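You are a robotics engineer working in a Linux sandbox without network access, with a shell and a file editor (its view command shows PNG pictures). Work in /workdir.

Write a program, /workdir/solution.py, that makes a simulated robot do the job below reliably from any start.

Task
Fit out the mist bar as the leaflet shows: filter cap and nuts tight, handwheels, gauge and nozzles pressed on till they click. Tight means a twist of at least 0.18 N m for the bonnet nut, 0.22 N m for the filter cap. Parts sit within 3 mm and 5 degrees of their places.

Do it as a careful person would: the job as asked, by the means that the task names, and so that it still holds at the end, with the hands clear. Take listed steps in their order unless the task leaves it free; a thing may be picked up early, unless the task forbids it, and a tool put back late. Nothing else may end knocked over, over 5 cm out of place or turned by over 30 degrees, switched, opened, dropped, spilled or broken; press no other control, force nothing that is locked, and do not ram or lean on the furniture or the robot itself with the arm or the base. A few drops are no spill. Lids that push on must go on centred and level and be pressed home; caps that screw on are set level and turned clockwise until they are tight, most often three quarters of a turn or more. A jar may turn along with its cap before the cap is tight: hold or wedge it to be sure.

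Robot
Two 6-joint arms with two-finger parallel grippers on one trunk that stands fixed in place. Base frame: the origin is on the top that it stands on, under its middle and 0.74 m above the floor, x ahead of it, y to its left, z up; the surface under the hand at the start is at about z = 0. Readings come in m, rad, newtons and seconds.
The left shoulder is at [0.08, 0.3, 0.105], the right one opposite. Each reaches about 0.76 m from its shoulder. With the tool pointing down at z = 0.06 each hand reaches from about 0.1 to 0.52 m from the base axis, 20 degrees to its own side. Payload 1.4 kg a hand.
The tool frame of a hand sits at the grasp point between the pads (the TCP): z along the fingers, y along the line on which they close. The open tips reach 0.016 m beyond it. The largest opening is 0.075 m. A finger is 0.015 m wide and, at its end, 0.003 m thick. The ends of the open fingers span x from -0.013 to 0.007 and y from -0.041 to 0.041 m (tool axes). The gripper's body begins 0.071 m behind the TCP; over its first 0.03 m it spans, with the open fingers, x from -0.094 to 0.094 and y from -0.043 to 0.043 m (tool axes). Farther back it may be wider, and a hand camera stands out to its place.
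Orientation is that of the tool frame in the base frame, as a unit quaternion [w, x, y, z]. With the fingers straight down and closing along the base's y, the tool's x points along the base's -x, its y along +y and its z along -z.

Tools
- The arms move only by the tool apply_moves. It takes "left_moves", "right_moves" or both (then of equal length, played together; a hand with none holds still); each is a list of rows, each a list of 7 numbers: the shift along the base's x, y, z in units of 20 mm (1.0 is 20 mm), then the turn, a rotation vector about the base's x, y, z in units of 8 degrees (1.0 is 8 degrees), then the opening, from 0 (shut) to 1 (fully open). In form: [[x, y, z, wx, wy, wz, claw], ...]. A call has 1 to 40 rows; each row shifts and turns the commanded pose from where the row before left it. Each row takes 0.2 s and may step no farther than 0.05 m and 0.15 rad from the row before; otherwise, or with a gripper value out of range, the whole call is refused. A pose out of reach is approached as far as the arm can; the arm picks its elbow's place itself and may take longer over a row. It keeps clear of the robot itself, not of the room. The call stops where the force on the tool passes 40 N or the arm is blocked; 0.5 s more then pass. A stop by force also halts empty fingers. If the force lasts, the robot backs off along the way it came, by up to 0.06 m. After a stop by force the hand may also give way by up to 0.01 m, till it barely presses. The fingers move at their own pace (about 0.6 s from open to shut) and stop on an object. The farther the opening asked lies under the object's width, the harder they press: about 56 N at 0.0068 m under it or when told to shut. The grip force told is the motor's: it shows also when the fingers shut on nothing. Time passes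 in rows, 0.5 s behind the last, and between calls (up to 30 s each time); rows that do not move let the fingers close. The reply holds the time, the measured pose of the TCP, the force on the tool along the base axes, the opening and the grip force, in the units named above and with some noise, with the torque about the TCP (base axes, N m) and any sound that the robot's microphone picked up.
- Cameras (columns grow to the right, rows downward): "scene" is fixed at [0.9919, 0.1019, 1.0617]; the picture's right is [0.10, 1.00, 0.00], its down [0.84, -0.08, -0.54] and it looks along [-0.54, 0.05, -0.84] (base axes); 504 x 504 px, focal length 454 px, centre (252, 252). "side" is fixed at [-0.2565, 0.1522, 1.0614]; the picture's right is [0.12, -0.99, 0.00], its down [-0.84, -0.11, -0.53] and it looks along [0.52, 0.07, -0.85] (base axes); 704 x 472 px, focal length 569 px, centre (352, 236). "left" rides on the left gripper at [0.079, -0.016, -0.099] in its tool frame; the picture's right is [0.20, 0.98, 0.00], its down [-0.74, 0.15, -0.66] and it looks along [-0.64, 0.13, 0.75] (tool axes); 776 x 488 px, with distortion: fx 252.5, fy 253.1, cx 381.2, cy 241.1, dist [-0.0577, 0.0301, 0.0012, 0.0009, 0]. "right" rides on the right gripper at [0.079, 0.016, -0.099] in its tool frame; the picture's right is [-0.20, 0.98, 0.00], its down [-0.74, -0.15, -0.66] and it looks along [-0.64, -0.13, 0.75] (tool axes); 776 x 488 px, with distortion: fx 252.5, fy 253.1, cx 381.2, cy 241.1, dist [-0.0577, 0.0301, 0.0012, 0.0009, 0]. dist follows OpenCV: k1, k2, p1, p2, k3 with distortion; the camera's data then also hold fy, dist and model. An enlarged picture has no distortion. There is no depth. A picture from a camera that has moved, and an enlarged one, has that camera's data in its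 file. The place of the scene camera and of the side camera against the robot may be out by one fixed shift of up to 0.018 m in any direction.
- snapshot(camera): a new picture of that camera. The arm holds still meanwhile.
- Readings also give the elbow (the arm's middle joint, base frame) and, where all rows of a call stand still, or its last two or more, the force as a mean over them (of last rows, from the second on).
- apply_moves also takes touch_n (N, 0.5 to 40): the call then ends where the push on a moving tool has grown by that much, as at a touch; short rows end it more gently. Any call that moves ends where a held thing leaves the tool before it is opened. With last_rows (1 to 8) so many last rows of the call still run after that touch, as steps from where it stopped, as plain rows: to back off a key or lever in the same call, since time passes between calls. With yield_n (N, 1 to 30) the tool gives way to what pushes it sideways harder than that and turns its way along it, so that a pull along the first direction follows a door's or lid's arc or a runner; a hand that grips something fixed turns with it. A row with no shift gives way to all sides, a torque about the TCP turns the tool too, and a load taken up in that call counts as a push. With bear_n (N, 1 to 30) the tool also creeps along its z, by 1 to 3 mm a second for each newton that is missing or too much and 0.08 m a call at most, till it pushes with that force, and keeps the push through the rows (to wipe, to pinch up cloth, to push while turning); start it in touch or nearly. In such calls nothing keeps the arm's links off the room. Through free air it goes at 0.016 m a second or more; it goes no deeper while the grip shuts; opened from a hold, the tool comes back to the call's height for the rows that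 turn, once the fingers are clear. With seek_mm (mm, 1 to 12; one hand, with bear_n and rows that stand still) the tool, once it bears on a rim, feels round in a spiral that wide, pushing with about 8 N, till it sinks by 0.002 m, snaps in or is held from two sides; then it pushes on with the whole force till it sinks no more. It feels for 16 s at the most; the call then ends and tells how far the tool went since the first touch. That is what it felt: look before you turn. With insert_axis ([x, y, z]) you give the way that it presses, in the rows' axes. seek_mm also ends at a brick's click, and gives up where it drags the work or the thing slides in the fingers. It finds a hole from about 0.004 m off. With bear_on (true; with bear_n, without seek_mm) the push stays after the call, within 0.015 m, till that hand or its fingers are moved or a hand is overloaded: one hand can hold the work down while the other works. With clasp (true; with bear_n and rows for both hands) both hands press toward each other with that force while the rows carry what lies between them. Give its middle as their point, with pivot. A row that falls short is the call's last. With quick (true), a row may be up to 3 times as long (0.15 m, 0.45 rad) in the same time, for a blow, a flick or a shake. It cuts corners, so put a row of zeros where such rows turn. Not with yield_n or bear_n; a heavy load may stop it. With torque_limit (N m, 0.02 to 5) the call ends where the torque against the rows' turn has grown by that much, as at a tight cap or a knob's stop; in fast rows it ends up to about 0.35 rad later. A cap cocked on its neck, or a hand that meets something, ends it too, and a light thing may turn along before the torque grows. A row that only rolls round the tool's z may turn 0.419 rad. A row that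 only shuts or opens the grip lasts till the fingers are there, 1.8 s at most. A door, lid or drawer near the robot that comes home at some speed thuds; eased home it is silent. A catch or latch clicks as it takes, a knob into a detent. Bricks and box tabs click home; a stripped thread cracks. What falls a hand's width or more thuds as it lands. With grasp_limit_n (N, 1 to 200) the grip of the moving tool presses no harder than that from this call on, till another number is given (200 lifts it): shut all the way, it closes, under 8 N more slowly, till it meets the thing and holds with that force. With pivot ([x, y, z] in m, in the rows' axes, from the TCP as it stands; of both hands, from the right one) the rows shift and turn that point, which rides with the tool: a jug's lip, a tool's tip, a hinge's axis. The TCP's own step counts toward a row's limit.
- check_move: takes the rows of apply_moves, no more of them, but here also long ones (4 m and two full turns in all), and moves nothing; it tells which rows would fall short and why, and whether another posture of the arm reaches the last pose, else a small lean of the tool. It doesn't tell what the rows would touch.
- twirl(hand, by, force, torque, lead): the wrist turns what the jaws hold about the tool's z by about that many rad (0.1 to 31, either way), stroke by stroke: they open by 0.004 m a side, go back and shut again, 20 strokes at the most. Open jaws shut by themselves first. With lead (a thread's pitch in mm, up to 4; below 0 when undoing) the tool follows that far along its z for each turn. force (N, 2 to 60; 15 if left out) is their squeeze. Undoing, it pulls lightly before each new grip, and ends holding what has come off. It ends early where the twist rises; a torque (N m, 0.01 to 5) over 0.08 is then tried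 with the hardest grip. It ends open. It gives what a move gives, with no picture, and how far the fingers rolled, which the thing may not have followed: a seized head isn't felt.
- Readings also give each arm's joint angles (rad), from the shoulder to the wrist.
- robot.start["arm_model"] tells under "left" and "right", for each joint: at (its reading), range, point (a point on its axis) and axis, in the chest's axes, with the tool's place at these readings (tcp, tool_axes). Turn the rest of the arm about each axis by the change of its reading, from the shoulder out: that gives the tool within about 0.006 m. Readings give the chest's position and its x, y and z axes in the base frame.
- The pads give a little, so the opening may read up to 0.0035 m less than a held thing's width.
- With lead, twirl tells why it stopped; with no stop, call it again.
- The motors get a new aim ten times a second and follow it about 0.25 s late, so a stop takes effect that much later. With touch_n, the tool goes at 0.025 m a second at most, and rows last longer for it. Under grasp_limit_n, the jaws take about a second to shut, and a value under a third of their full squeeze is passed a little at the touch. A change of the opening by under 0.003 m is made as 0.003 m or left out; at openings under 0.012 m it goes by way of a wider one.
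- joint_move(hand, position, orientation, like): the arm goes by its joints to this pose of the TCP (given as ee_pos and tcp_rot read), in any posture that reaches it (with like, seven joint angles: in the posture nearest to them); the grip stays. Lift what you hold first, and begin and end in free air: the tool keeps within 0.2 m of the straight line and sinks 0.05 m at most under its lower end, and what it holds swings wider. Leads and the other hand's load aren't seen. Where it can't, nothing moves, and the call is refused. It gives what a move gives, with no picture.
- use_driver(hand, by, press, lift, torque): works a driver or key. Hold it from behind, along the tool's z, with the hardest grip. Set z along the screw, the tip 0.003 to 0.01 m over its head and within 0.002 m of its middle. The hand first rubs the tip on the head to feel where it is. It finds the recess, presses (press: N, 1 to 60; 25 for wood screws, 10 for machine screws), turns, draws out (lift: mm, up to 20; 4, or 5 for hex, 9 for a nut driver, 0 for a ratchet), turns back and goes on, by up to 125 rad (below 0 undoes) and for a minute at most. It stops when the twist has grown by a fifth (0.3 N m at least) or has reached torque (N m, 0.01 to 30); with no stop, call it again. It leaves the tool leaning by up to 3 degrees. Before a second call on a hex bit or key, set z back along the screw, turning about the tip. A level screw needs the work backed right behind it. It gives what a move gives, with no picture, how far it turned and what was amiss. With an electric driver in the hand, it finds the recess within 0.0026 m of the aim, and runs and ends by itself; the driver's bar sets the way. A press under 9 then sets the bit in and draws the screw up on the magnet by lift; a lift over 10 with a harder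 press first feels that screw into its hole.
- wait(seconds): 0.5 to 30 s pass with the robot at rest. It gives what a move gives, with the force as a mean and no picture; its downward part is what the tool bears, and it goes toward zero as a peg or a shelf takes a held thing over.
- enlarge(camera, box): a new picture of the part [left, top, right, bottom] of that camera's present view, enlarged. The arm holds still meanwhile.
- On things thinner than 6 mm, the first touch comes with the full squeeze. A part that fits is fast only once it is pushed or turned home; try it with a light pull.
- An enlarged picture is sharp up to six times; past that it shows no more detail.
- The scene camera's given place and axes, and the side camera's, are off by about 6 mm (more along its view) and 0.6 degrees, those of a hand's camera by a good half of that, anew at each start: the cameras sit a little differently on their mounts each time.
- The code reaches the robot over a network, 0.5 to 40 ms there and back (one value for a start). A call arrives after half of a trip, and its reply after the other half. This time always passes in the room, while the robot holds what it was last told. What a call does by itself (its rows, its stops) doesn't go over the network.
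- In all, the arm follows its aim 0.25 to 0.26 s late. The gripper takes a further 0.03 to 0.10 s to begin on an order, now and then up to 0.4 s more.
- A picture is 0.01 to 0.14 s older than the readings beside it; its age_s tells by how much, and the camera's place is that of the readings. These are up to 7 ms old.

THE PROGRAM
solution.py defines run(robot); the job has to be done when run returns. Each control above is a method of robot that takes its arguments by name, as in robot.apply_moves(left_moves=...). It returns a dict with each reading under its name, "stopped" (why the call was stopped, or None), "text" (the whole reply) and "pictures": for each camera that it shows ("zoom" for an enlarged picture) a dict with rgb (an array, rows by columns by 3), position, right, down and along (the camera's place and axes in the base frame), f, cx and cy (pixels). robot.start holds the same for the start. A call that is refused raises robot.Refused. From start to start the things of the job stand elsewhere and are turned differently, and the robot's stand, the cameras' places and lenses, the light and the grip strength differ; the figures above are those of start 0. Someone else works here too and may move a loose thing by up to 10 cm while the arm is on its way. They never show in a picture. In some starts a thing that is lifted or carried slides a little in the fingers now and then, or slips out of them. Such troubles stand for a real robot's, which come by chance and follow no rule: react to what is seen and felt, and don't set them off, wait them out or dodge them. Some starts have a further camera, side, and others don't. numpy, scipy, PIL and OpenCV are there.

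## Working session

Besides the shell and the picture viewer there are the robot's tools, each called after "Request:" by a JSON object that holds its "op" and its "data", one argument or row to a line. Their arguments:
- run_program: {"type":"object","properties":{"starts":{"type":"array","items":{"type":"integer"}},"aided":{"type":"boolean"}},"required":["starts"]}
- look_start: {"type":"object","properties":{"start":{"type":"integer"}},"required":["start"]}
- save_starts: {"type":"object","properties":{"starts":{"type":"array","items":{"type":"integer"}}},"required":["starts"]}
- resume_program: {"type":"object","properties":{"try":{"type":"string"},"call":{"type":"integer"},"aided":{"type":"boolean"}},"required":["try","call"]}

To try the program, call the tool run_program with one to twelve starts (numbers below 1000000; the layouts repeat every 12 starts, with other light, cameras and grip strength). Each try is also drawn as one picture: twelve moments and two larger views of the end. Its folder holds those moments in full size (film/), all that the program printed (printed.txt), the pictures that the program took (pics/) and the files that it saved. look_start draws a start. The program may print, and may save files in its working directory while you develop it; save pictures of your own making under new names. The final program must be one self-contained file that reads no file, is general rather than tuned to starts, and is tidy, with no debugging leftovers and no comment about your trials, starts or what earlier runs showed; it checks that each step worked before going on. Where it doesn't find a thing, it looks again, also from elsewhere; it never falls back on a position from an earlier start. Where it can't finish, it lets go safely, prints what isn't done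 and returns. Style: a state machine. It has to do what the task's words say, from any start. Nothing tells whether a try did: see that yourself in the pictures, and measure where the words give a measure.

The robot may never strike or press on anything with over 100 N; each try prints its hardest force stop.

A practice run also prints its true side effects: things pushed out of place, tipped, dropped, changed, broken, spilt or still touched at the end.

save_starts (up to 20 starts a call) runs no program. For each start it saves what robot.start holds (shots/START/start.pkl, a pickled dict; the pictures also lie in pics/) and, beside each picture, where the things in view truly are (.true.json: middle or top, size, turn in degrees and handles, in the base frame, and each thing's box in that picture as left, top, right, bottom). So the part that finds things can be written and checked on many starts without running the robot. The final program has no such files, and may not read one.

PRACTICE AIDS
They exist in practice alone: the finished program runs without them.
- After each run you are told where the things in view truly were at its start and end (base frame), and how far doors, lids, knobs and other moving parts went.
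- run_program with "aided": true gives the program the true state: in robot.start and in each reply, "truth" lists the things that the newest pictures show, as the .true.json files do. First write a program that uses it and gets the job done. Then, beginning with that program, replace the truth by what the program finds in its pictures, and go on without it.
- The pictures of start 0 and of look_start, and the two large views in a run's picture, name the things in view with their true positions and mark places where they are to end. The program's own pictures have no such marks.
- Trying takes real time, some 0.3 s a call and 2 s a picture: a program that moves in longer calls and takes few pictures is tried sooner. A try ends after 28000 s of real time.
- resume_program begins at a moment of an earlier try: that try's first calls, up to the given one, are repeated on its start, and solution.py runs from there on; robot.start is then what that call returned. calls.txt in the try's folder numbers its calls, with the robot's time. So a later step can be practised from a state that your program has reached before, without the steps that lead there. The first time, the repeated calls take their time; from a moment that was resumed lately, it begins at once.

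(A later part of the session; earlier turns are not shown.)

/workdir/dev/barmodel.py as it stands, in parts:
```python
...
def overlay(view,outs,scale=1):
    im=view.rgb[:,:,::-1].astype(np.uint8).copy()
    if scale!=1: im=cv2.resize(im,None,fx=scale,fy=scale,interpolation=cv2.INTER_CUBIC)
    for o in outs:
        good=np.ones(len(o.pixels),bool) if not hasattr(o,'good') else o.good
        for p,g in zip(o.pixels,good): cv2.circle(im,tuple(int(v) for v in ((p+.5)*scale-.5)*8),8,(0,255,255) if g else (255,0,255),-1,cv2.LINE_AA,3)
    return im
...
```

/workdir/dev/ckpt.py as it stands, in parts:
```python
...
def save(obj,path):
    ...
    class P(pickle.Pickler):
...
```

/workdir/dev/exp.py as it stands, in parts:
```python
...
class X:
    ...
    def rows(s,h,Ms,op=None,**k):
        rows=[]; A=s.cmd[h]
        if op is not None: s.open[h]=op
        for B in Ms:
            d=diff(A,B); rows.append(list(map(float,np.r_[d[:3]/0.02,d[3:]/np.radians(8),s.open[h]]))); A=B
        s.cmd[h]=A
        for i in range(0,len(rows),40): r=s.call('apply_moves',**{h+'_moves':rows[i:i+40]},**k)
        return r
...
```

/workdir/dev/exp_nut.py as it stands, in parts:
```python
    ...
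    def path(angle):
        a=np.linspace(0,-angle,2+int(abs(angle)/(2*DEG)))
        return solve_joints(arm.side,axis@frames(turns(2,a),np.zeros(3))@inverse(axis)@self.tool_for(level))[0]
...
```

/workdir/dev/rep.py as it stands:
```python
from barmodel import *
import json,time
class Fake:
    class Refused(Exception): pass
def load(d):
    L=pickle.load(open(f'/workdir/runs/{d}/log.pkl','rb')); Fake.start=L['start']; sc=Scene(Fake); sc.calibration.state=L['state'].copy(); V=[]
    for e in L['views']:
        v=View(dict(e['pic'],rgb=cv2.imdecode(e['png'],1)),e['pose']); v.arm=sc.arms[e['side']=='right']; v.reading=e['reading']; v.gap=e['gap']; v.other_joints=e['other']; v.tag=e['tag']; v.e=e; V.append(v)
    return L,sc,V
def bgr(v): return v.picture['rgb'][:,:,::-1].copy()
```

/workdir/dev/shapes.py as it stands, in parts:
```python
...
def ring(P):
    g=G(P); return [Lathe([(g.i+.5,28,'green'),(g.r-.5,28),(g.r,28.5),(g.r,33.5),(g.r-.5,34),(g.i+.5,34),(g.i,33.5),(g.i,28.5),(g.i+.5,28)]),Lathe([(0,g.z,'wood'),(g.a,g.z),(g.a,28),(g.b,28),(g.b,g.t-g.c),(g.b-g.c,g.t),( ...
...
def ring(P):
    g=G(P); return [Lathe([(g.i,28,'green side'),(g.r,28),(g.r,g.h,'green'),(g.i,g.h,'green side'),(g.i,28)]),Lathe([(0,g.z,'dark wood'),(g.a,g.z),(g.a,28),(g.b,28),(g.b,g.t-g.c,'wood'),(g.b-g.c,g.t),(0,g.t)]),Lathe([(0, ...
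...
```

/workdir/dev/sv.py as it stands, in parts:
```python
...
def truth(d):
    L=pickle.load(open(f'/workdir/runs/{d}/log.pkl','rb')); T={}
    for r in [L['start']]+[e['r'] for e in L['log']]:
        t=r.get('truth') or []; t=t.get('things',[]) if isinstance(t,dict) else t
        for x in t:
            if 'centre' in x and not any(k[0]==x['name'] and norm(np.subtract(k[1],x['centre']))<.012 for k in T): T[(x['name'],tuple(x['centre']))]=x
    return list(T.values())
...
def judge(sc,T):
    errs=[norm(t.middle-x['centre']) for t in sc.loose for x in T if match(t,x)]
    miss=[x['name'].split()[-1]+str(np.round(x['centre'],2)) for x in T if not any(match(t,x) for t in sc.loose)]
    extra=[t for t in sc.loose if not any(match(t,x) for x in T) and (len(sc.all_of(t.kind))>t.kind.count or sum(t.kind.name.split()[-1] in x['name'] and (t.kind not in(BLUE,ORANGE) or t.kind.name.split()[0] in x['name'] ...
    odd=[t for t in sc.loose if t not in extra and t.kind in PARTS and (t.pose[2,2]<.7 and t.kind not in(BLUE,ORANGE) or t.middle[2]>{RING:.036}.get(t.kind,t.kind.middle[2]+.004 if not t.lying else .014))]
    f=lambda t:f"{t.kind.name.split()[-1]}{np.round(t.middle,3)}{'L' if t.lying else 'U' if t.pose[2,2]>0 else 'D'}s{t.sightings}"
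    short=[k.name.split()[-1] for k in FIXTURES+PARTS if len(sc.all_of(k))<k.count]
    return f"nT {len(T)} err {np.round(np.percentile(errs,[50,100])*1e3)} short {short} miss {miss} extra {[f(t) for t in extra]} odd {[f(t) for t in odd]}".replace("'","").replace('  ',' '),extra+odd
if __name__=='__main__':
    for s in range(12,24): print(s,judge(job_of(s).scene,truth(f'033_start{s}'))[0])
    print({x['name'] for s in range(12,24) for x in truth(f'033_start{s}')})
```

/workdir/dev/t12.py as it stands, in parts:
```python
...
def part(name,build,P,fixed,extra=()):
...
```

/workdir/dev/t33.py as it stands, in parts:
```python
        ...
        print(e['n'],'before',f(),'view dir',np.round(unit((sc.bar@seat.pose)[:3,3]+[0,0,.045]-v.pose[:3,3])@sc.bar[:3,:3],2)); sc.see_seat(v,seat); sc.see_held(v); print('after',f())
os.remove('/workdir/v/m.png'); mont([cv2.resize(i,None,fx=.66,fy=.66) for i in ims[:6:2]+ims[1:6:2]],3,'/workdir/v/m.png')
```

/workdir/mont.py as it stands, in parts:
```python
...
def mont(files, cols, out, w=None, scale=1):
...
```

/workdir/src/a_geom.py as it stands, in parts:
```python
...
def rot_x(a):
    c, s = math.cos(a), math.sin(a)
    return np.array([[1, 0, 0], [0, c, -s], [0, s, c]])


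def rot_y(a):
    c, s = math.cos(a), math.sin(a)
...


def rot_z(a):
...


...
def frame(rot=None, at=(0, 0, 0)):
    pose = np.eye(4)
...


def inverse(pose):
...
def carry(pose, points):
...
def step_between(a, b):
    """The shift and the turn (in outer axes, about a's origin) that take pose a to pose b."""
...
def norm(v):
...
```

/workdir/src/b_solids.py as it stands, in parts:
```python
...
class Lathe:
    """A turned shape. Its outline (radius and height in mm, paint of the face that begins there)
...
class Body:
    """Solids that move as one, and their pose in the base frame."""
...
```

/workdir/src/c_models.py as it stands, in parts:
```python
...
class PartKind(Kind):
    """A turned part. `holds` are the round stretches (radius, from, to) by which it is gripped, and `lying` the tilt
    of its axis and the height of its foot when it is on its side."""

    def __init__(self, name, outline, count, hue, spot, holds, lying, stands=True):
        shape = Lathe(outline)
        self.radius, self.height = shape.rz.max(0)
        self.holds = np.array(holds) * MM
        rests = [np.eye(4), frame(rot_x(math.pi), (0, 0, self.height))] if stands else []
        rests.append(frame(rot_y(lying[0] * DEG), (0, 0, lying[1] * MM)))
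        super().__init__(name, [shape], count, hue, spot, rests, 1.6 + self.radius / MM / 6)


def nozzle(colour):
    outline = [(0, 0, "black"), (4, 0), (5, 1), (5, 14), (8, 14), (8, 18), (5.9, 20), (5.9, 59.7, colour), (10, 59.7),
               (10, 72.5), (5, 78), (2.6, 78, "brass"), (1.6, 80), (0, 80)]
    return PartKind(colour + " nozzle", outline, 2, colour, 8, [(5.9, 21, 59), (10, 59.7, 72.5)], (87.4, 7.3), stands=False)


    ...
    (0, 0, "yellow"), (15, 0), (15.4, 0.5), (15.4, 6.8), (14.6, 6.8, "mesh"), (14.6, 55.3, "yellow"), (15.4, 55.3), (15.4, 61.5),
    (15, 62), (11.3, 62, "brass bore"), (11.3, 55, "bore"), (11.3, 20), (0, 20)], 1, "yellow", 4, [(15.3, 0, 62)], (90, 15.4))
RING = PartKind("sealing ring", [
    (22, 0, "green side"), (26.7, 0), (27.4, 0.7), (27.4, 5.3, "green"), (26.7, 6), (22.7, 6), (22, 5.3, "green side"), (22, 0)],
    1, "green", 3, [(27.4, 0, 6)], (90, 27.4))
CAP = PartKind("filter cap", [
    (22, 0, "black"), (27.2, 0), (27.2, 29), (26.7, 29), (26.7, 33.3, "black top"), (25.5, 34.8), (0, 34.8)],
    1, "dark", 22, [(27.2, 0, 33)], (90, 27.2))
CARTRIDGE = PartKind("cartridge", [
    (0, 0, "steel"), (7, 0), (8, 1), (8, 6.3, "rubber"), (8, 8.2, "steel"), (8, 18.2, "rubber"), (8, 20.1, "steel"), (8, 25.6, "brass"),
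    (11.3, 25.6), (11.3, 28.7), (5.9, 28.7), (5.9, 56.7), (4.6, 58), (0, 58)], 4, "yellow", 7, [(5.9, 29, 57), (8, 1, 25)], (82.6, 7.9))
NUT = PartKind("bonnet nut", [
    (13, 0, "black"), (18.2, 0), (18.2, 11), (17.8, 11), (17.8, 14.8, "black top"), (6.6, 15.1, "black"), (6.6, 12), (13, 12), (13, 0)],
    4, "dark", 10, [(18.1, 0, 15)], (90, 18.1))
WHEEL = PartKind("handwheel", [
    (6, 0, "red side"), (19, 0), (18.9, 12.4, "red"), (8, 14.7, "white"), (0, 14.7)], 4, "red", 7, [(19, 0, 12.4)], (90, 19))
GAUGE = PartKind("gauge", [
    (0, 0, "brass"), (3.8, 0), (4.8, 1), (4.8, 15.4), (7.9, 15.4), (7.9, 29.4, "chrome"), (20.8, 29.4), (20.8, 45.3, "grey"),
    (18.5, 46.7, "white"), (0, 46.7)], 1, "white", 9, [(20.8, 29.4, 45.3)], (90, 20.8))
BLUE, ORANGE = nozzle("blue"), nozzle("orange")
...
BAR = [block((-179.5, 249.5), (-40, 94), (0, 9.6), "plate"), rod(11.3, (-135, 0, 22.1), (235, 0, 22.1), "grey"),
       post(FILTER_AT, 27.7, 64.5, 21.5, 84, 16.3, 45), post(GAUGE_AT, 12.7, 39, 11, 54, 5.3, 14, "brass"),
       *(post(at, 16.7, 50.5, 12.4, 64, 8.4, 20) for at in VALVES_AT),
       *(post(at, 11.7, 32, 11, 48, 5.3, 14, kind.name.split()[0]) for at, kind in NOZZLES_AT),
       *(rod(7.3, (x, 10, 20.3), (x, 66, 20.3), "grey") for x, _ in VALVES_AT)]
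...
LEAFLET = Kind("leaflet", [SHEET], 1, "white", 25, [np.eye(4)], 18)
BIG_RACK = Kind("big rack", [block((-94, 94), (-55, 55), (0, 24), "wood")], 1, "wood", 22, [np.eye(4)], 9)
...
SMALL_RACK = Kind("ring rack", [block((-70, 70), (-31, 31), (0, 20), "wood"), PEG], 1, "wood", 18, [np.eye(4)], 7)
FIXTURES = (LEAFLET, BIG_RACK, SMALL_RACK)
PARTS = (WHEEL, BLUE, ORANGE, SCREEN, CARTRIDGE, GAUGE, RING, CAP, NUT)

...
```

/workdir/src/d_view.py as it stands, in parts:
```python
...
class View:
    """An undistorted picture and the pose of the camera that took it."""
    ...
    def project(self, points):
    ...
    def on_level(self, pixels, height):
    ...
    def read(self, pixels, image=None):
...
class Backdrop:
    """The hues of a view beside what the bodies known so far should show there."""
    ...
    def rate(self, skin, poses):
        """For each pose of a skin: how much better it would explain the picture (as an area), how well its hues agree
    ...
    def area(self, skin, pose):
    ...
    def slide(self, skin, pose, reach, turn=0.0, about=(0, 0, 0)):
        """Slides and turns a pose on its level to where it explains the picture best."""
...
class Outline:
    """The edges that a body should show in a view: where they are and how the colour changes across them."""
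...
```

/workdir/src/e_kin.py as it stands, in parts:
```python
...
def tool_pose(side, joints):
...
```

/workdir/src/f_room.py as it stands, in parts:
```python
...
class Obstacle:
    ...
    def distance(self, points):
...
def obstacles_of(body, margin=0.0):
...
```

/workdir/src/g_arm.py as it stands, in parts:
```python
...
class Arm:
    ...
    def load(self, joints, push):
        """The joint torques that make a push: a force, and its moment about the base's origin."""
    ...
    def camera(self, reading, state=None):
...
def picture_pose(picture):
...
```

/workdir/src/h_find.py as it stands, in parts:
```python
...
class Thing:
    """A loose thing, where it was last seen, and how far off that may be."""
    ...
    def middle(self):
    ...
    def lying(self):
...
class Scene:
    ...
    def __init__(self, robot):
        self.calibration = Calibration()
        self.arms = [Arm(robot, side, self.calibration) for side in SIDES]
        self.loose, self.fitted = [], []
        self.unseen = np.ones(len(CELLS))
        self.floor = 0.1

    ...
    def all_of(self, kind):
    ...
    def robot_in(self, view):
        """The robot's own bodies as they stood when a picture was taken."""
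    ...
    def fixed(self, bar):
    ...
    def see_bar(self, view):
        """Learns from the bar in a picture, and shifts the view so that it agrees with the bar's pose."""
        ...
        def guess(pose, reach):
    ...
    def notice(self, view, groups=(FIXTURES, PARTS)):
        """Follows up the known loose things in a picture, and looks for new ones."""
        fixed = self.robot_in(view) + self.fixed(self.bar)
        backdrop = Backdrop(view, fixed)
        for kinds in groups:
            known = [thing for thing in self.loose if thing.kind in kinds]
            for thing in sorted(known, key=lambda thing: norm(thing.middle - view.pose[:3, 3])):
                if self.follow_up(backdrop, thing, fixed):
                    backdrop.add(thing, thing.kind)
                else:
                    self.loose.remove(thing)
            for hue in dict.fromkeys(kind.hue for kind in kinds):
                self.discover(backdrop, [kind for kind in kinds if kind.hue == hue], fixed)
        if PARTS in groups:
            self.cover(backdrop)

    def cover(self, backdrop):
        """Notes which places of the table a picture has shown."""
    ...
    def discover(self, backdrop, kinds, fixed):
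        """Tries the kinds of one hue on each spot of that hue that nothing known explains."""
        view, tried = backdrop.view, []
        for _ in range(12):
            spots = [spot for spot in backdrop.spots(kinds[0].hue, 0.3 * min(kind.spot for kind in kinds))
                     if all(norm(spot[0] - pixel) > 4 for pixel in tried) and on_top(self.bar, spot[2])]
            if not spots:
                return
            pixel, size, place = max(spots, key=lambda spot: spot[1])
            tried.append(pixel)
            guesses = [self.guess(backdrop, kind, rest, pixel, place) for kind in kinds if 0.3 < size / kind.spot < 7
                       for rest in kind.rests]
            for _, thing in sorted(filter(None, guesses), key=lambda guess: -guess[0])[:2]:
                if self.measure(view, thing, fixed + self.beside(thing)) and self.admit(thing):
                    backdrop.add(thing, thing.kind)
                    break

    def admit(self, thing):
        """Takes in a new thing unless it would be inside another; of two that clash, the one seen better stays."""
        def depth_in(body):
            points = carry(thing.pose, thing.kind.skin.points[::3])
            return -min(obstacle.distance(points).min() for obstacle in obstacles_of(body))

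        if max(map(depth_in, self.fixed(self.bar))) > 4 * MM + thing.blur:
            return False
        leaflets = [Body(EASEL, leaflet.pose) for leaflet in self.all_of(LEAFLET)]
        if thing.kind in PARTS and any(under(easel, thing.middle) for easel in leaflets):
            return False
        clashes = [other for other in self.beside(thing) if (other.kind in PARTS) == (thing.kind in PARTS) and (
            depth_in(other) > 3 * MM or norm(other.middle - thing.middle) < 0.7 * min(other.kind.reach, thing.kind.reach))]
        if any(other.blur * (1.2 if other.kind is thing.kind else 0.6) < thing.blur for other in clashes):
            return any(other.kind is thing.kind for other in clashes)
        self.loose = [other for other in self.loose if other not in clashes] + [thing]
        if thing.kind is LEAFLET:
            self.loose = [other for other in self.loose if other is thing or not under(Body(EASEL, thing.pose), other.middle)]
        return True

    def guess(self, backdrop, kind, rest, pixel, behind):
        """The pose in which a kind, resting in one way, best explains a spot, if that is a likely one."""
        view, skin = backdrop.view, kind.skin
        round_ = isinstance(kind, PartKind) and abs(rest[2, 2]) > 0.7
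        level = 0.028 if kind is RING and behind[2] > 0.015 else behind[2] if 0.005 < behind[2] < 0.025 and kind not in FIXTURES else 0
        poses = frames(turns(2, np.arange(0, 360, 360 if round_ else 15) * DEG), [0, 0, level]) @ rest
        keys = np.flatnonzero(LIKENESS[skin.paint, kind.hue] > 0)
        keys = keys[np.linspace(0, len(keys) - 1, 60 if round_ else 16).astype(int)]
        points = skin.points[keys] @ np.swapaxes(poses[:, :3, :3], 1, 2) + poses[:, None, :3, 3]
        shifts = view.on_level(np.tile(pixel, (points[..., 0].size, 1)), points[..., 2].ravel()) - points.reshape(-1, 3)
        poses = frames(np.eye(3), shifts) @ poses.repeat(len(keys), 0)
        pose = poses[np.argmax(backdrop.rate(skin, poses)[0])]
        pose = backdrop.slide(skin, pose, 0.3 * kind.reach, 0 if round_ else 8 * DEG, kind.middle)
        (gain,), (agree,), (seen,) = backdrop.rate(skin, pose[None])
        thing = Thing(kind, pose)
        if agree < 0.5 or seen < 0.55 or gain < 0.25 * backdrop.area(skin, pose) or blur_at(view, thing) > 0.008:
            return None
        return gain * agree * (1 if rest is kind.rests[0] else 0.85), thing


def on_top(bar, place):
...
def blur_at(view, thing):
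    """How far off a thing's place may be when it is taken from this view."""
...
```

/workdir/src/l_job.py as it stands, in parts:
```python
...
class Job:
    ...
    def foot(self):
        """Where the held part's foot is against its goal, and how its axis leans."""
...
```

```bash
cd /workdir && python3 - <<'E'
import re
def sub(path,old,new,n=1):
    s=open(path).read(); assert s.count(old)>=1,(path,old[:50]); open(path,'w').write(s.replace(old,new) if n==0 else s.replace(old,new,n))
p='src/c_models.py'
sub(p,'''    """A turned part. `holds` are the round stretches (radius, from, to) by which it is gripped, and `lying` the tilt
    of its axis and the height of its foot when it is on its side."""

    def __init__(self, name, outline, count, hue, spot, holds, lying, stands=True):
        shape = Lathe(outline)
        self.radius, self.height = shape.rz.max(0)
        self.holds = np.array(holds) * MM
        rests = [np.eye(4), frame(rot_x(math.pi), (0, 0, self.height))] if stands else []
        rests.append(frame(rot_y(lying[0] * DEG), (0, 0, lying[1] * MM)))
        super()''','''    """A turned part. `holds` are the round stretches (radius, from, to) by which it is gripped. Each of its `rests`, the
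    usual one first, is the tilt of its axis and the height of its foot."""

    def __init__(self, name, outline, count, hue, spot, holds, rests):
        shape = Lathe(outline)
        self.radius, self.height = shape.rz.max(0)
        self.holds = np.array(holds) * MM
        rests = [frame(rot_y(tilt * DEG), (0, 0, height * MM)) for tilt, height in rests]
        super()''')
sub(p,"(87.4, 7.3), stands=False)","[(87.4, 7.3), (0, 0)])")
sub(p,"[(15.3, 0, 62)], (90, 15.4))","[(15.3, 0, 62)], [(0, 0), (90, 15.4)])")
sub(p,"[(27.4, 0, 6)], (90, 27.4))","[(27.4, 0, 6)], [(0, 0)])")
sub(p,"[(27.2, 0, 33)], (90, 27.2))","[(27.2, 0, 33)], [(0, 0), (180, 34.8), (90, 27.2)])")
sub(p,"(8, 1, 25)], (82.6, 7.9))","(8, 1, 25)], [(0, 0), (82.6, 7.9)])")
sub(p,"[(18.1, 0, 15)], (90, 18.1))","[(18.1, 0, 15)], [(0, 0), (180, 15.1), (90, 18.1)])")
sub(p,"[(19, 0, 12.4)], (90, 19))","[(19, 0, 12.4)], [(0, 0), (180, 14.7), (90, 19)])")
sub(p,"[(20.8, 29.4, 45.3)], (90, 20.8))","[(20.8, 29.4, 45.3)], [(0, 0), (180, 46.7), (61, 4), (90, 20.8)])")
p='src/h_find.py'
sub(p,'''        self.loose, self.fitted = [], []
''','''        self.loose, self.fitted, self.astray = [], [], set()
''')
sub(p,'''            guesses = [self.guess(backdrop, kind, rest, pixel, place) for kind in kinds if 0.3 < size / kind.spot < 7
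                       for rest in kind.rests]
''','''            guesses = [self.guess(backdrop, kind, rest, level, pixel) for kind in kinds if 0.3 < size / kind.spot < 7
                       for rest, level in self.ways_to_rest(kind, place)]
''')
sub(p,'''    def admit(self, thing):''','''    def level_at(self, place):
        """The height of the table, the plate or the rack under a place."""
        tops = obstacles_of(Body(BAR[:1], self.bar)) + [obstacles_of(rack)[0] for rack in self.loose if rack.kind in RACKS]
        return max([2 * top.half[2] for top in tops if top.distance(np.array([[*place[:2], top.pose[2, 3]]]))[0] < 0], default=0.0)

    def ways_to_rest(self, kind, place):
        """The rests and levels in which a kind is looked for near a place: the unusual ones only if one has gone astray."""
        ways = [(kind.rests[0], PEG_STEP * (kind is RING))]
        if kind in self.astray or kind in (BLUE, ORANGE):
            ways += [(rest, level) for rest in kind.rests for level in {0.0, self.level_at(place)}][kind is not RING:]
        return ways

    def admit(self, thing):''')
sub(p,"def guess(self, backdrop, kind, rest, pixel, behind):","def guess(self, backdrop, kind, rest, level, pixel):")
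sub(p,'''        level = 0.028 if kind is RING and behind[2] > 0.015 else behind[2] if 0.005 < behind[2] < 0.025 and kind not in FIXTURES else 0
''','')
sub(p,'''            return None
        return gain * agree''','''            return None
        if level not in (0, PEG_STEP) and abs(level - self.level_at(thing.middle)) > 2 * MM:
            return None
        return gain * agree''')
sub(p,'''        if PARTS in groups:
            self.cover(backdrop)
''','''        for rack, ring in itertools.product(self.all_of(SMALL_RACK), self.all_of(RING)):
            if carry(inverse(rack.pose), ring.middle)[0] < 0 and ring.pose[2, 3] > 0.9 * PEG_STEP:
                rack.pose = rack.pose @ frame(rot_z(math.pi))
        if PARTS in groups:
            self.cover(backdrop)
''')
p='src/c_models.py'
sub(p,"FIXTURES = (LEAFLET, BIG_RACK, SMALL_RACK)\n","RACKS, PEG_STEP = (BIG_RACK, SMALL_RACK), 28 * MM\nFIXTURES = (LEAFLET, *RACKS)\n")
E
cat > dev/sv2.py <<'E'
from sv import *
import lib
def replay(s,crops,trace=None):
    d=f'033_start{s}'; L,sc,V=load(d); T=truth(d); t0=time.time(); cur=[None]; meas=sc.measure
    def m2(view,thing,others):
        ok=meas(view,thing,others)
        if ok and not hasattr(thing,'born'): thing.born=(view,thing.pose.copy(),cur[0])
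        return ok
    sc.measure=m2; hist=[]
    F=[v for v in V if v.tag=='full']; F=F[[v.tag for v in V].index('zoom')-1:]
    for v in F[:10]: sc.see_bar(v); sc.notice(v,(FIXTURES,))
    for i,v in enumerate(F):
        cur[0]=i; sc.see_bar(v); sc.notice(v); hist.append(sum(min(len(sc.all_of(k)),k.count) for k in PARTS+FIXTURES))
        if trace: trace(sc,i,v)
    txt,bad=judge(sc,T); print(s,'t%.0f'%(time.time()-t0),hist[9::3],txt,flush=True)
    for t in bad:
        v,pose,i=t.born; crops.append(crop(v,t.kind,pose,f'{s} {t.kind.name[-6:]} v{i} s{t.sightings}'))
    return sc,F
def crop(v,kind,pose,txt,px=150):
    im=overlay(v,[Outline(v,Body(kind.solids,pose),[],4)]); (u,w),=v.project(carry(pose,kind.middle))[0]; r=int(np.clip(1.5*kind.reach*v.f/max(v.project(carry(pose,kind.middle))[1][0],.01),30,300))
    im=cv2.resize(cv2.getRectSubPix(im,(2*r,2*r),(float(u),float(w))),(px,px),interpolation=cv2.INTER_AREA); cv2.putText(im,txt,(2,12),0,.42,(0,0,255)); return im
def one(s):
    crops=[]; sc,F=replay(s,crops); del sc.measure
    for t in sc.loose: t.__dict__.pop('born',None)
    ckpt.save(sc,f'/workdir/dev/scene{s%12}.pkl'); return crops
if __name__=='__main__':
    import multiprocessing as mp
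    with mp.Pool(2) as P: crops=sum(P.map(one,[int(a) for a in sys.argv[1:]] or range(12,24),1),[])
    os.path.exists('/workdir/v/m.png') and os.remove('/workdir/v/m.png')
    if crops: mont(crops[:40],9,'/workdir/v/m.png')
E
cd dev && python3 sv2.py 2>&1 | sort -n | cut -c1-330
```

```text
12 t16 [21, 21, 22, 21] nT 17 err [ 5. 12.] short [rack, screen] miss [screen[0.37 0.51 0.03]] extra [] odd [nozzle[ 0.412 -0.011 0.015]Ls11]
13 t14 [18, 20, 21, 21] nT 16 err [5. 6.] short [screen, cartridge] miss [cartridge[0.46 0.12 0.03], screen[0.45 0.35 0.03]] extra [] odd []
14 t16 [22, 22, 22, 23] nT 16 err [11. 13.] short [] miss [] extra [nut[ 0.101 -0.448 0.008]Us0] odd []
15 t14 [18, 21, 22, 23] nT 16 err [12. 17.] short [] miss [] extra [] odd []
16 t15 [22, 22, 22, 23] nT 16 err [ 7. 11.] short [] miss [] extra [] odd []
17 t18 [18, 20, 20, 22] nT 16 err [ 8. 16.] short [cartridge] miss [cartridge[ 0.78 -0.23 0.03]] extra [] odd []
18 t16 [22, 23, 22, 22] nT 16 err [ 7. 18.] short [handwheel] miss [nut[ 0.26 -0.28 0.01], handwheel[ 0.14 -0.08 0.01], handwheel[ 0.26 -0.19 0.01], handwheel[ 0.18 -0.2  0.01]] extra [nut[ 0.259 -0.312 0.008]Us0] odd []
19 t16 [20, 21, 22, 23] nT 16 err [3. 9.] short [] miss [] extra [] odd []
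20 t15 [21, 22, 23, 22] nT 16 err [ 8. 11.] short [rack] miss [] extra [] odd [nozzle[ 0.471 -0.468 0.014]Ls9]
21 t16 [20, 20, 20, 20] nT 16 err [ 8. 18.] short [rack, ring, nut] miss [ring[0.8 0.23 0.03], nut[0.42 0.3 0.01]] extra [] odd [nozzle[ 0.401 -0.018 0.021]Ls9]
22 t14 [21, 23, 23, 23] nT 16 err [5. 8.] short [] miss [] extra [] odd []
23 t17 [22, 21, 22, 23] nT 16 err [15. 20.] short [] miss [cartridge[ 0.8 -0.44 0.03], cartridge[ 0.68 -0.38 0.03], nozzle[ 0.66 -0.26 0.01]] extra [nozzle[ 0.647 -0.281 0.009]Ls11, cartridge[ 0.781 -0.458 0.028]Us7, cartridge[ 0.664 -0.393 0.029]Us2] odd []
```

```bash
cd /workdir/dev && cat > sv3.py <<'E'
from sv2 import *
HC=np.array([(150,180,145),(0,0,0),(120,120,120),(255,255,255),(0,0,255),(0,128,255),(0,230,230),(120,165,205),(0,160,0),(255,0,0)],np.uint8)
def probe(a):
    s,kind,xy=a; kind=getattr(lib,kind); rows=[]; pics=[]
    def trace(sc,i,v):
        t=Thing(kind,frame(None,(*xy,PEG_STEP*(kind is RING)))); b=blur_at(v,t)
        B=Backdrop(v,sc.robot_in(v)+sc.fixed(sc.bar)+[x for x in sc.loose if x.kind in FIXTURES and x.kind is not kind])
        pose=B.slide(kind.skin,t.pose,.02); g,a,se=(x[0] for x in B.rate(kind.skin,pose[None]))
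        have=any(x.kind is kind and norm(x.middle-t.middle)<.03 for x in sc.loose)
        if se>.3: rows.append(f'v{i} b{b*1e3:.1f} a{a:.2f} s{se:.2f} g{g/B.area(kind.skin,pose):.2f}{" HAVE" if have else ""}'); 
        if se>.5:
            im=crop(v,kind,pose,f'{s} v{i}',110); v2=View(dict(v.picture,rgb=HC[B.hues][:,:,::-1]),v.pose); pics.append((b,np.vstack([im,crop(v2,kind,pose,'',110)])))
    import io,contextlib
    with contextlib.redirect_stdout(io.StringIO()): replay(s,[],trace)
    print(s,kind.name,' | '.join(rows),flush=True); return [p for _,p in sorted(pics,key=lambda p:p[0])[:3]]
if __name__=='__main__':
    import multiprocessing as mp
    with mp.Pool(2) as P: mont(sum(P.map(probe,eval(sys.argv[1]),1),[]),12,'/workdir/v/m.png')
E
python3 sv3.py "[(12,'SCREEN',(.367,.513)),(13,'SCREEN',(.453,.348)),(13,'CARTRIDGE',(.462,.116)),(17,'CARTRIDGE',(.784,-.233)),(21,'RING',(.798,.234)),(21,'NUT',(.417,.299)),(18,'WHEEL',(.261,-.189)),(18,'NUT',(.256,-.275))]"
```

```text
13 filter screen v0 b3.1 a0.86 s1.00 g0.61 HAVE | v1 b2.3 a0.90 s1.00 g0.70 HAVE | v3 b4.6 a0.86 s1.00 g0.51 HAVE | v4 b2.4 a0.55 s1.00 g0.47 HAVE | v5 b2.8 a0.70 s1.00 g0.58 HAVE | v7 b3.3 a0.82 s1.00 g0.65 HAVE | v8 b4.3 a0.92 s1.00 g0.73 HAVE | v9 b2.8 a0.90 s1.00 g0.70 HAVE | v12 b5.3 a0.71 s1.00 g0.56 HAVE | v16 b2.9 a0.18 s1.00 g0.15
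12 filter screen v7 b4.7 a0.68 s1.00 g0.54 HAVE | v10 b1.8 a0.48 s1.00 g0.48 HAVE | v12 b9.2 a0.13 s1.00 g0.16 HAVE | v16 b2.4 a0.14 s1.00 g0.19 | v18 b7.2 a0.63 s1.00 g0.50
13 cartridge v0 b3.7 a0.59 s1.00 g0.50 HAVE | v3 b4.5 a0.43 s1.00 g0.38 HAVE | v5 b3.3 a0.66 s1.00 g0.59 HAVE | v6 b3.7 a0.53 s1.00 g0.47 HAVE | v7 b2.9 a0.21 s0.78 g0.20 | v12 b3.3 a0.47 s1.00 g0.42
17 cartridge v0 b4.0 a0.43 s1.00 g0.41 | v2 b3.1 a0.52 s1.00 g0.44 HAVE | v4 b7.6 a0.38 s1.00 g0.32 HAVE | v5 b6.0 a0.22 s1.00 g0.20 | v6 b6.6 a0.07 s1.00 g0.14 | v8 b7.5 a0.35 s1.00 g0.30 | v9 b5.2 a0.56 s1.00 g0.51 | v16 b4.2 a0.54 s0.44 g0.23 | v18 b5.6 a0.56 s0.77 g0.42
21 sealing ring v0 b4.1 a0.32 s1.00 g0.50 | v1 b6.5 a0.03 s1.00 g0.16 | v2 b5.1 a0.48 s0.62 g0.29 | v3 b6.7 a0.62 s1.00 g0.59 HAVE | v4 b6.5 a0.05 s1.00 g0.25 | v8 b5.9 a-0.38 s1.00 g0.03 | v9 b4.5 a0.25 s1.00 g0.33 | v12 b9.0 a0.17 s1.00 g0.26 | v15 b7.2 a-0.22 s1.00 g0.12 | v18 b6.8 a0.40 s1.00 g0.28
21 bonnet nut v1 b2.5 a0.88 s1.00 g0.66 HAVE | v7 b2.7 a0.66 s1.00 g0.53 HAVE | v8 b4.0 a0.59 s1.00 g0.49 HAVE | v11 b4.7 a0.86 s1.00 g0.65 HAVE | v12 b6.1 a-0.12 s1.00 g0.14 HAVE | v13 b2.4 a0.94 s0.92 g0.65 HAVE | v15 b5.5 a-0.06 s1.00 g0.09 | v18 b4.9 a0.13 s1.00 g0.23
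18 handwheel v0 b1.5 a1.00 s0.34 g0.25 | v1 b3.0 a0.84 s0.63 g0.43 HAVE | v4 b2.1 a1.00 s1.00 g0.78 HAVE | v5 b2.6 a0.97 s1.00 g0.76 HAVE | v7 b2.2 a0.82 s1.00 g0.68 HAVE | v8 b2.4 a0.97 s0.94 g0.71 HAVE | v9 b3.1 a0.84 s1.00 g0.70 HAVE
18 bonnet nut v4 b2.2 a0.93 s1.00 g0.71 HAVE | v5 b2.4 a0.94 s1.00 g0.73 HAVE | v6 b1.9 a0.96 s1.00 g0.73 HAVE
```

View /workdir/v/m.png

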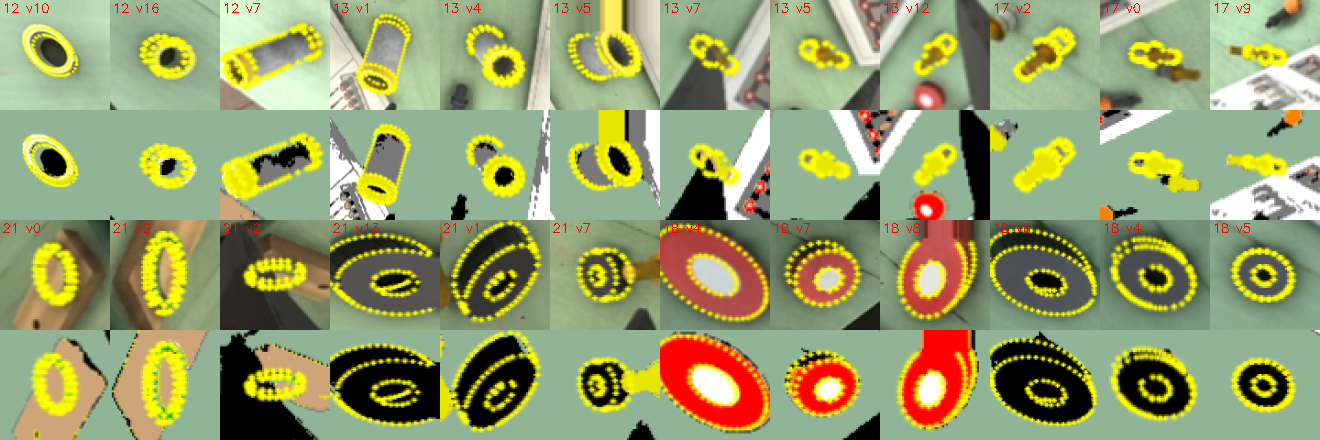

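```bash
cd /workdir/dev && cat > t34.py <<'E'
from sv2 import *
def f(s):
    L,sc,V=load(f'033_start{s}'); F=[v for v in V if v.tag=='full']; F=F[[v.tag for v in V].index('zoom')-1:]; o=[]
    for v in F:
        fit=sc.see_bar(v); c=v.on_level([[388,150]],0)[0]; d=norm(carry(v.slip,c)-c)
        o.append(f'{v.arm.side[0]}'+(f'{fit.match:.1f}/{fit.points:.0f}:{d*1e3:.0f}' if fit else '-'))
    print(s,' '.join(o),flush=True)
import multiprocessing as mp
with mp.Pool(2) as P: P.map(f,[12,14,18,20,21,23],1)
E
python3 t34.py | sed 's/0\././g'
```

```text
12 l.8/428:0 l.9/412:1 l.8/520:1 l.9/426:0 l.9/561:0 l.8/315:1 l.8/373:2 r.9/694:0 r.9/376:0 r.9/388:1 l.8/105:1 l.6/95:1 r- l- l- l.7/138:2 l.9/74:1 l- r-
14 l.8/417:0 l.8/414:0 l.8/496:2 l.8/449:0 l.9/564:1 l.8/336:3 l.8/397:1 r.8/499:0 r.8/368:0 r.9/536:2 l- l- r.8/315:2 r.8/52:1 r- l.6/82:1 l.8/466:2 l.8/403:1 r.9/364:2
18 r.9/668:0 r.7/305:1 r.8/401:3 r.8/314:1 r.8/326:0 r.8/435:1 r.8/318:1 l.8/452:0 l.8/409:0 l.8/333:1 l- r- r- l- l- l- r.8/148:1 r- l-
20 r.9/519:0 r.9/333:1 r.9/379:0 r.9/490:1 r.8/591:1 r.8/508:2 r.9/387:1 l.8/419:0 l.7/356:0 l.7/322:0 r- l.6/103:1 l- l- r- r- r.9/439:1 r- r.9/224:0
21 l.9/524:0 l.9/465:0 l.9/428:1 l.9/584:0 l.9/572:2 l.8/313:1 l.9/364:2 r.9/657:0 r.8/383:0 r.8/354:1 l- l.7/107:1 r.8/338:1 l.8/146:3 l- r.8/273:1 l.8/72:0 l- r.8/355:1
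23 r.9/571:0 r.9/409:0 r.8/457:1 r1.0/534:2 r.9/525:1 r.8/325:1 r.9/508:1 l.7/414:0 l.7/328:0 l.7/392:1 r- l.8/103:1 l- r1.0/92:3 l.8/47:1 r- l.8/422:1 l.7/139:0 l1.0/51:2
```

```bash
cd /workdir/dev && cat > t35.py <<'E'
from sv2 import *
s=int(sys.argv[1]); kinds=eval(sys.argv[2]); last={}
def trace(sc,i,v):
    global last
    now={id(t):(t,t.middle.copy()) for t in sc.loose if t.kind in kinds}; o=[]
    for k,(t,m) in now.items():
        if k not in last: o.append(f'+{t.kind.name[-5:]}{np.round(m[:2]*1e3)}b{t.blur*1e3:.1f}')
        elif norm(m-last[k][1])>.004: o.append(f'~{t.kind.name[-5:]}{np.round(m[:2]*1e3)}b{t.blur*1e3:.1f} by {norm(m-last[k][1])*1e3:.0f}')
    o+=[f'-{t.kind.name[-5:]}{np.round(m[:2]*1e3)}' for k,(t,m) in last.items() if k not in now]
    if o: print(i,v.arm.side[0],' '.join(o))
    last=now
replay(s,[],trace)
E
python3 t35.py 18 "(NUT,WHEEL)" | cut -c1-250; python3 t35.py 12 "RACKS"| cut -c1-150;  python3 t35.py 20 "RACKS"| cut -c1-150;  python3 t35.py 21 "RACKS"| cut -c1-150
```

```text
1 r +wheel[ 265. -191.]b3.0 +t nut[210. -87.]b3.5
3 r +t nut[ 252. -464.]b2.0 +t nut[ 206. -549.]b2.5
4 r +wheel[ 188. -203.]b2.3 +t nut[ 256. -276.]b2.2
7 l +wheel[150. -78.]b2.2
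8 l +wheel[212.  39.]b2.5
13 l ~wheel[208.  35.]b2.1 by 8
14 l +wheel[ 186. -234.]b3.7 +wheel[ 144. -100.]b2.7 +t nut[ 259. -312.]b4.6 -wheel[ 264. -192.] -wheel[ 188. -204.] -t nut[ 257. -276.] -wheel[150. -78.]
18 t16 [22, 23, 22, 22] nT 16 err [ 7. 18.] short [handwheel] miss [nut[ 0.26 -0.28 0.01], handwheel[ 0.14 -0.08 0.01], handwheel[ 0.26 -0.19 0.01], handwheel[ 0.18 -0.2  0.01]] extra [nut[ 0.259 -0.312 0.008]Us0] odd []
0 l + rack[ 241. -129.]b2.5 + rack[773. 332.]b4.0
1 l - rack[773. 332.]
12 t17 [21, 21, 22, 21] nT 17 err [ 5. 12.] short [rack, screen] miss [screen[0.37 0.51 0.03]] extra [] odd [nozzle[ 0.412 -0.011 0.015]Ls11]
0 r + rack[432.   2.]b2.5 + rack[ 408. -673.]b3.9
2 r - rack[432.   2.]
4 r + rack[432.   1.]b2.5
16 r ~ rack[ 408. -679.]b2.9 by 5
18 r - rack[432.   1.]
20 t13 [21, 22, 23, 22] nT 16 err [ 8. 11.] short [rack] miss [] extra [] odd [nozzle[ 0.471 -0.468 0.014]Ls9]
0 l + rack[ 242. -130.]b2.5 + rack[804. 273.]b4.2
1 l + rack[799. 271.]b6.5 - rack[804. 273.]
2 l - rack[799. 271.]
3 l + rack[798. 273.]b6.4
8 r - rack[799. 275.]
12 r ~ rack[ 238. -136.]b2.0 by 7
21 t15 [20, 20, 20, 20] nT 16 err [ 8. 18.] short [rack, ring, nut] miss [ring[0.8 0.23 0.03], nut[0.42 0.3 0.01]] extra [] odd [nozzle[ 0.401 -0.018 
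```

```bash
cd /workdir/dev && cat > t36.py <<'E'
from sv2 import *
s=18; L,sc,V=load(f'033_start{s}'); F=[v for v in V if v.tag=='full']; F=F[[v.tag for v in V].index('zoom')-1:]
print(np.round(sc.calibration.state[19:]*1e3),np.round(sc.calibration.state[3:19]*1e3))
for i,v in enumerate(F):
    if i>=7: print(i,v.arm.side,np.round(v.reading,2),v.e['n'],np.round(step_between(tool_pose(v.arm.side,v.reading)@v.arm.mount,picture_pose(v.picture))*1e3),v.picture.get('age_s'))
n=F[14].e['n']
for e in L['log'][n-4:n]: print(e['n'],e['name'],len(e['args'].get('left_moves',[])),e['r'].get('text','')[:150].replace('\n',' '))
E
python3 t36.py
```

```text
[-31.  -9.  11. -11. -23.  76.   1.   4.   4.   5.  -3.  -0.   2.   0.   6.   2.] [ 12.  15.  -1. -15.  25.  22.   1.  -3.  -2.  -0.   5.  -1.   1.   1.   7.   6.]
7 left [-1.21  0.36  1.28  0.79 -0.36  1.35] 26 [-0.  1. -1.  5. -0. -4.] 0.067
8 left [-1.25  0.41  0.71  1.35 -0.38 -1.33] 29 [-1. -0. -0.  2. -1. -4.] 0.071
9 left [-0.34  0.27  0.94  1.31  0.62 -1.32] 32 [ 1.  2.  1.  1. -5.  2.] 0.073
10 left [ 0.59 -0.18  1.76  1.37  0.57 -1.14] 37 [ 2.  2.  1.  1. -2.  5.] 0.085
11 right [-0.96  0.39  1.11  1.26 -0.15  0.41] 39 [ 0. -1. -0.  3.  2. -4.] 0.077
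12 right [-1.32  0.41  0.9   1.36  0.38 -0.39] 41 [-1. -1. -0.  3.  4. -3.] 0.092
13 left [-0.15 -0.17  1.99  1.37  0.58 -1.77] 43 [ 1. -0. -0.  4.  0. -2.] 0.08
14 left [-1.14 -0.45  1.89  1.22  0.38 -1.24] 46 [-0.  1.  0. -1. -4. -5.] 0.077
15 left [-0.02  0.68  0.72  1.17  0.66 -1.28] 49 [ 2.  2.  0.  0. -2.  4.] 0.089
16 right [-0.19  0.04  1.58  1.44  0.52 -1.91] 51 [ 0.  0.  0.  1. -1.  9.] 0.084
17 right [-0.38 -0.21  1.8   1.    0.57 -1.94] 53 [-1. -1.  0. -1. -2.  1.] 0.07
18 left [-0.41  0.75  0.62  1.34  0.38 -1.29] 55 [ 0. -1.  0.  2. -0. -2.] 0.076
43 enlarge 0 0.97 times; it has an f, cx and cy of its own
44 check_move 16 every row is in reach
45 apply_moves 22 time_s: 110.7 left_ee_pos: [0.0613, 0.0529, 0.2409] left_tcp_rot: [-0.082, 0.005, 0.954, -0.289] left_contact_force: [-0.5, -0.2, -1.1] left_torque: [
46 enlarge 0 0.97 times; it has an f, cx and cy of its own
```

```bash
cd /workdir/dev && cat > t36.py <<'E'
from sv2 import *
s=18; ims=[]
def trace(sc,i,v):
    if i==13:
        L,_,V=load(f'033_start{s}'); F=[v for v in V if v.tag=='full']; F=F[[v.tag for v in V].index('zoom')-1:]; w=F[14]; w.arm=sc.arms[0]; w.pose=w.arm.camera(w.reading)
        ims.append(overlay(w,[Outline(w,b,[],5) for b in sc.loose+[Body(BAR,sc.bar)]])); print(np.round(np.sqrt(np.diag(sc.calibration.doubt))[3:19]*1e3,1))
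replay(s,[],trace); mont(ims,1,'/workdir/v/m.png')
E
python3 t36.py | cut -c1-150
```

```text
[1.9 5.5 9.  6.3 2.4 6.7 0.7 1.1 1.4 1.6 1.6 5.9 0.4 0.5 2.9 2.8]
18 t17 [22, 23, 22, 22] nT 16 err [ 7. 18.] short [handwheel] miss [nut[ 0.26 -0.28 0.01], handwheel[ 0.14 -0.08 0.01], handwheel[ 0.26 -0.19 0.01], h
```

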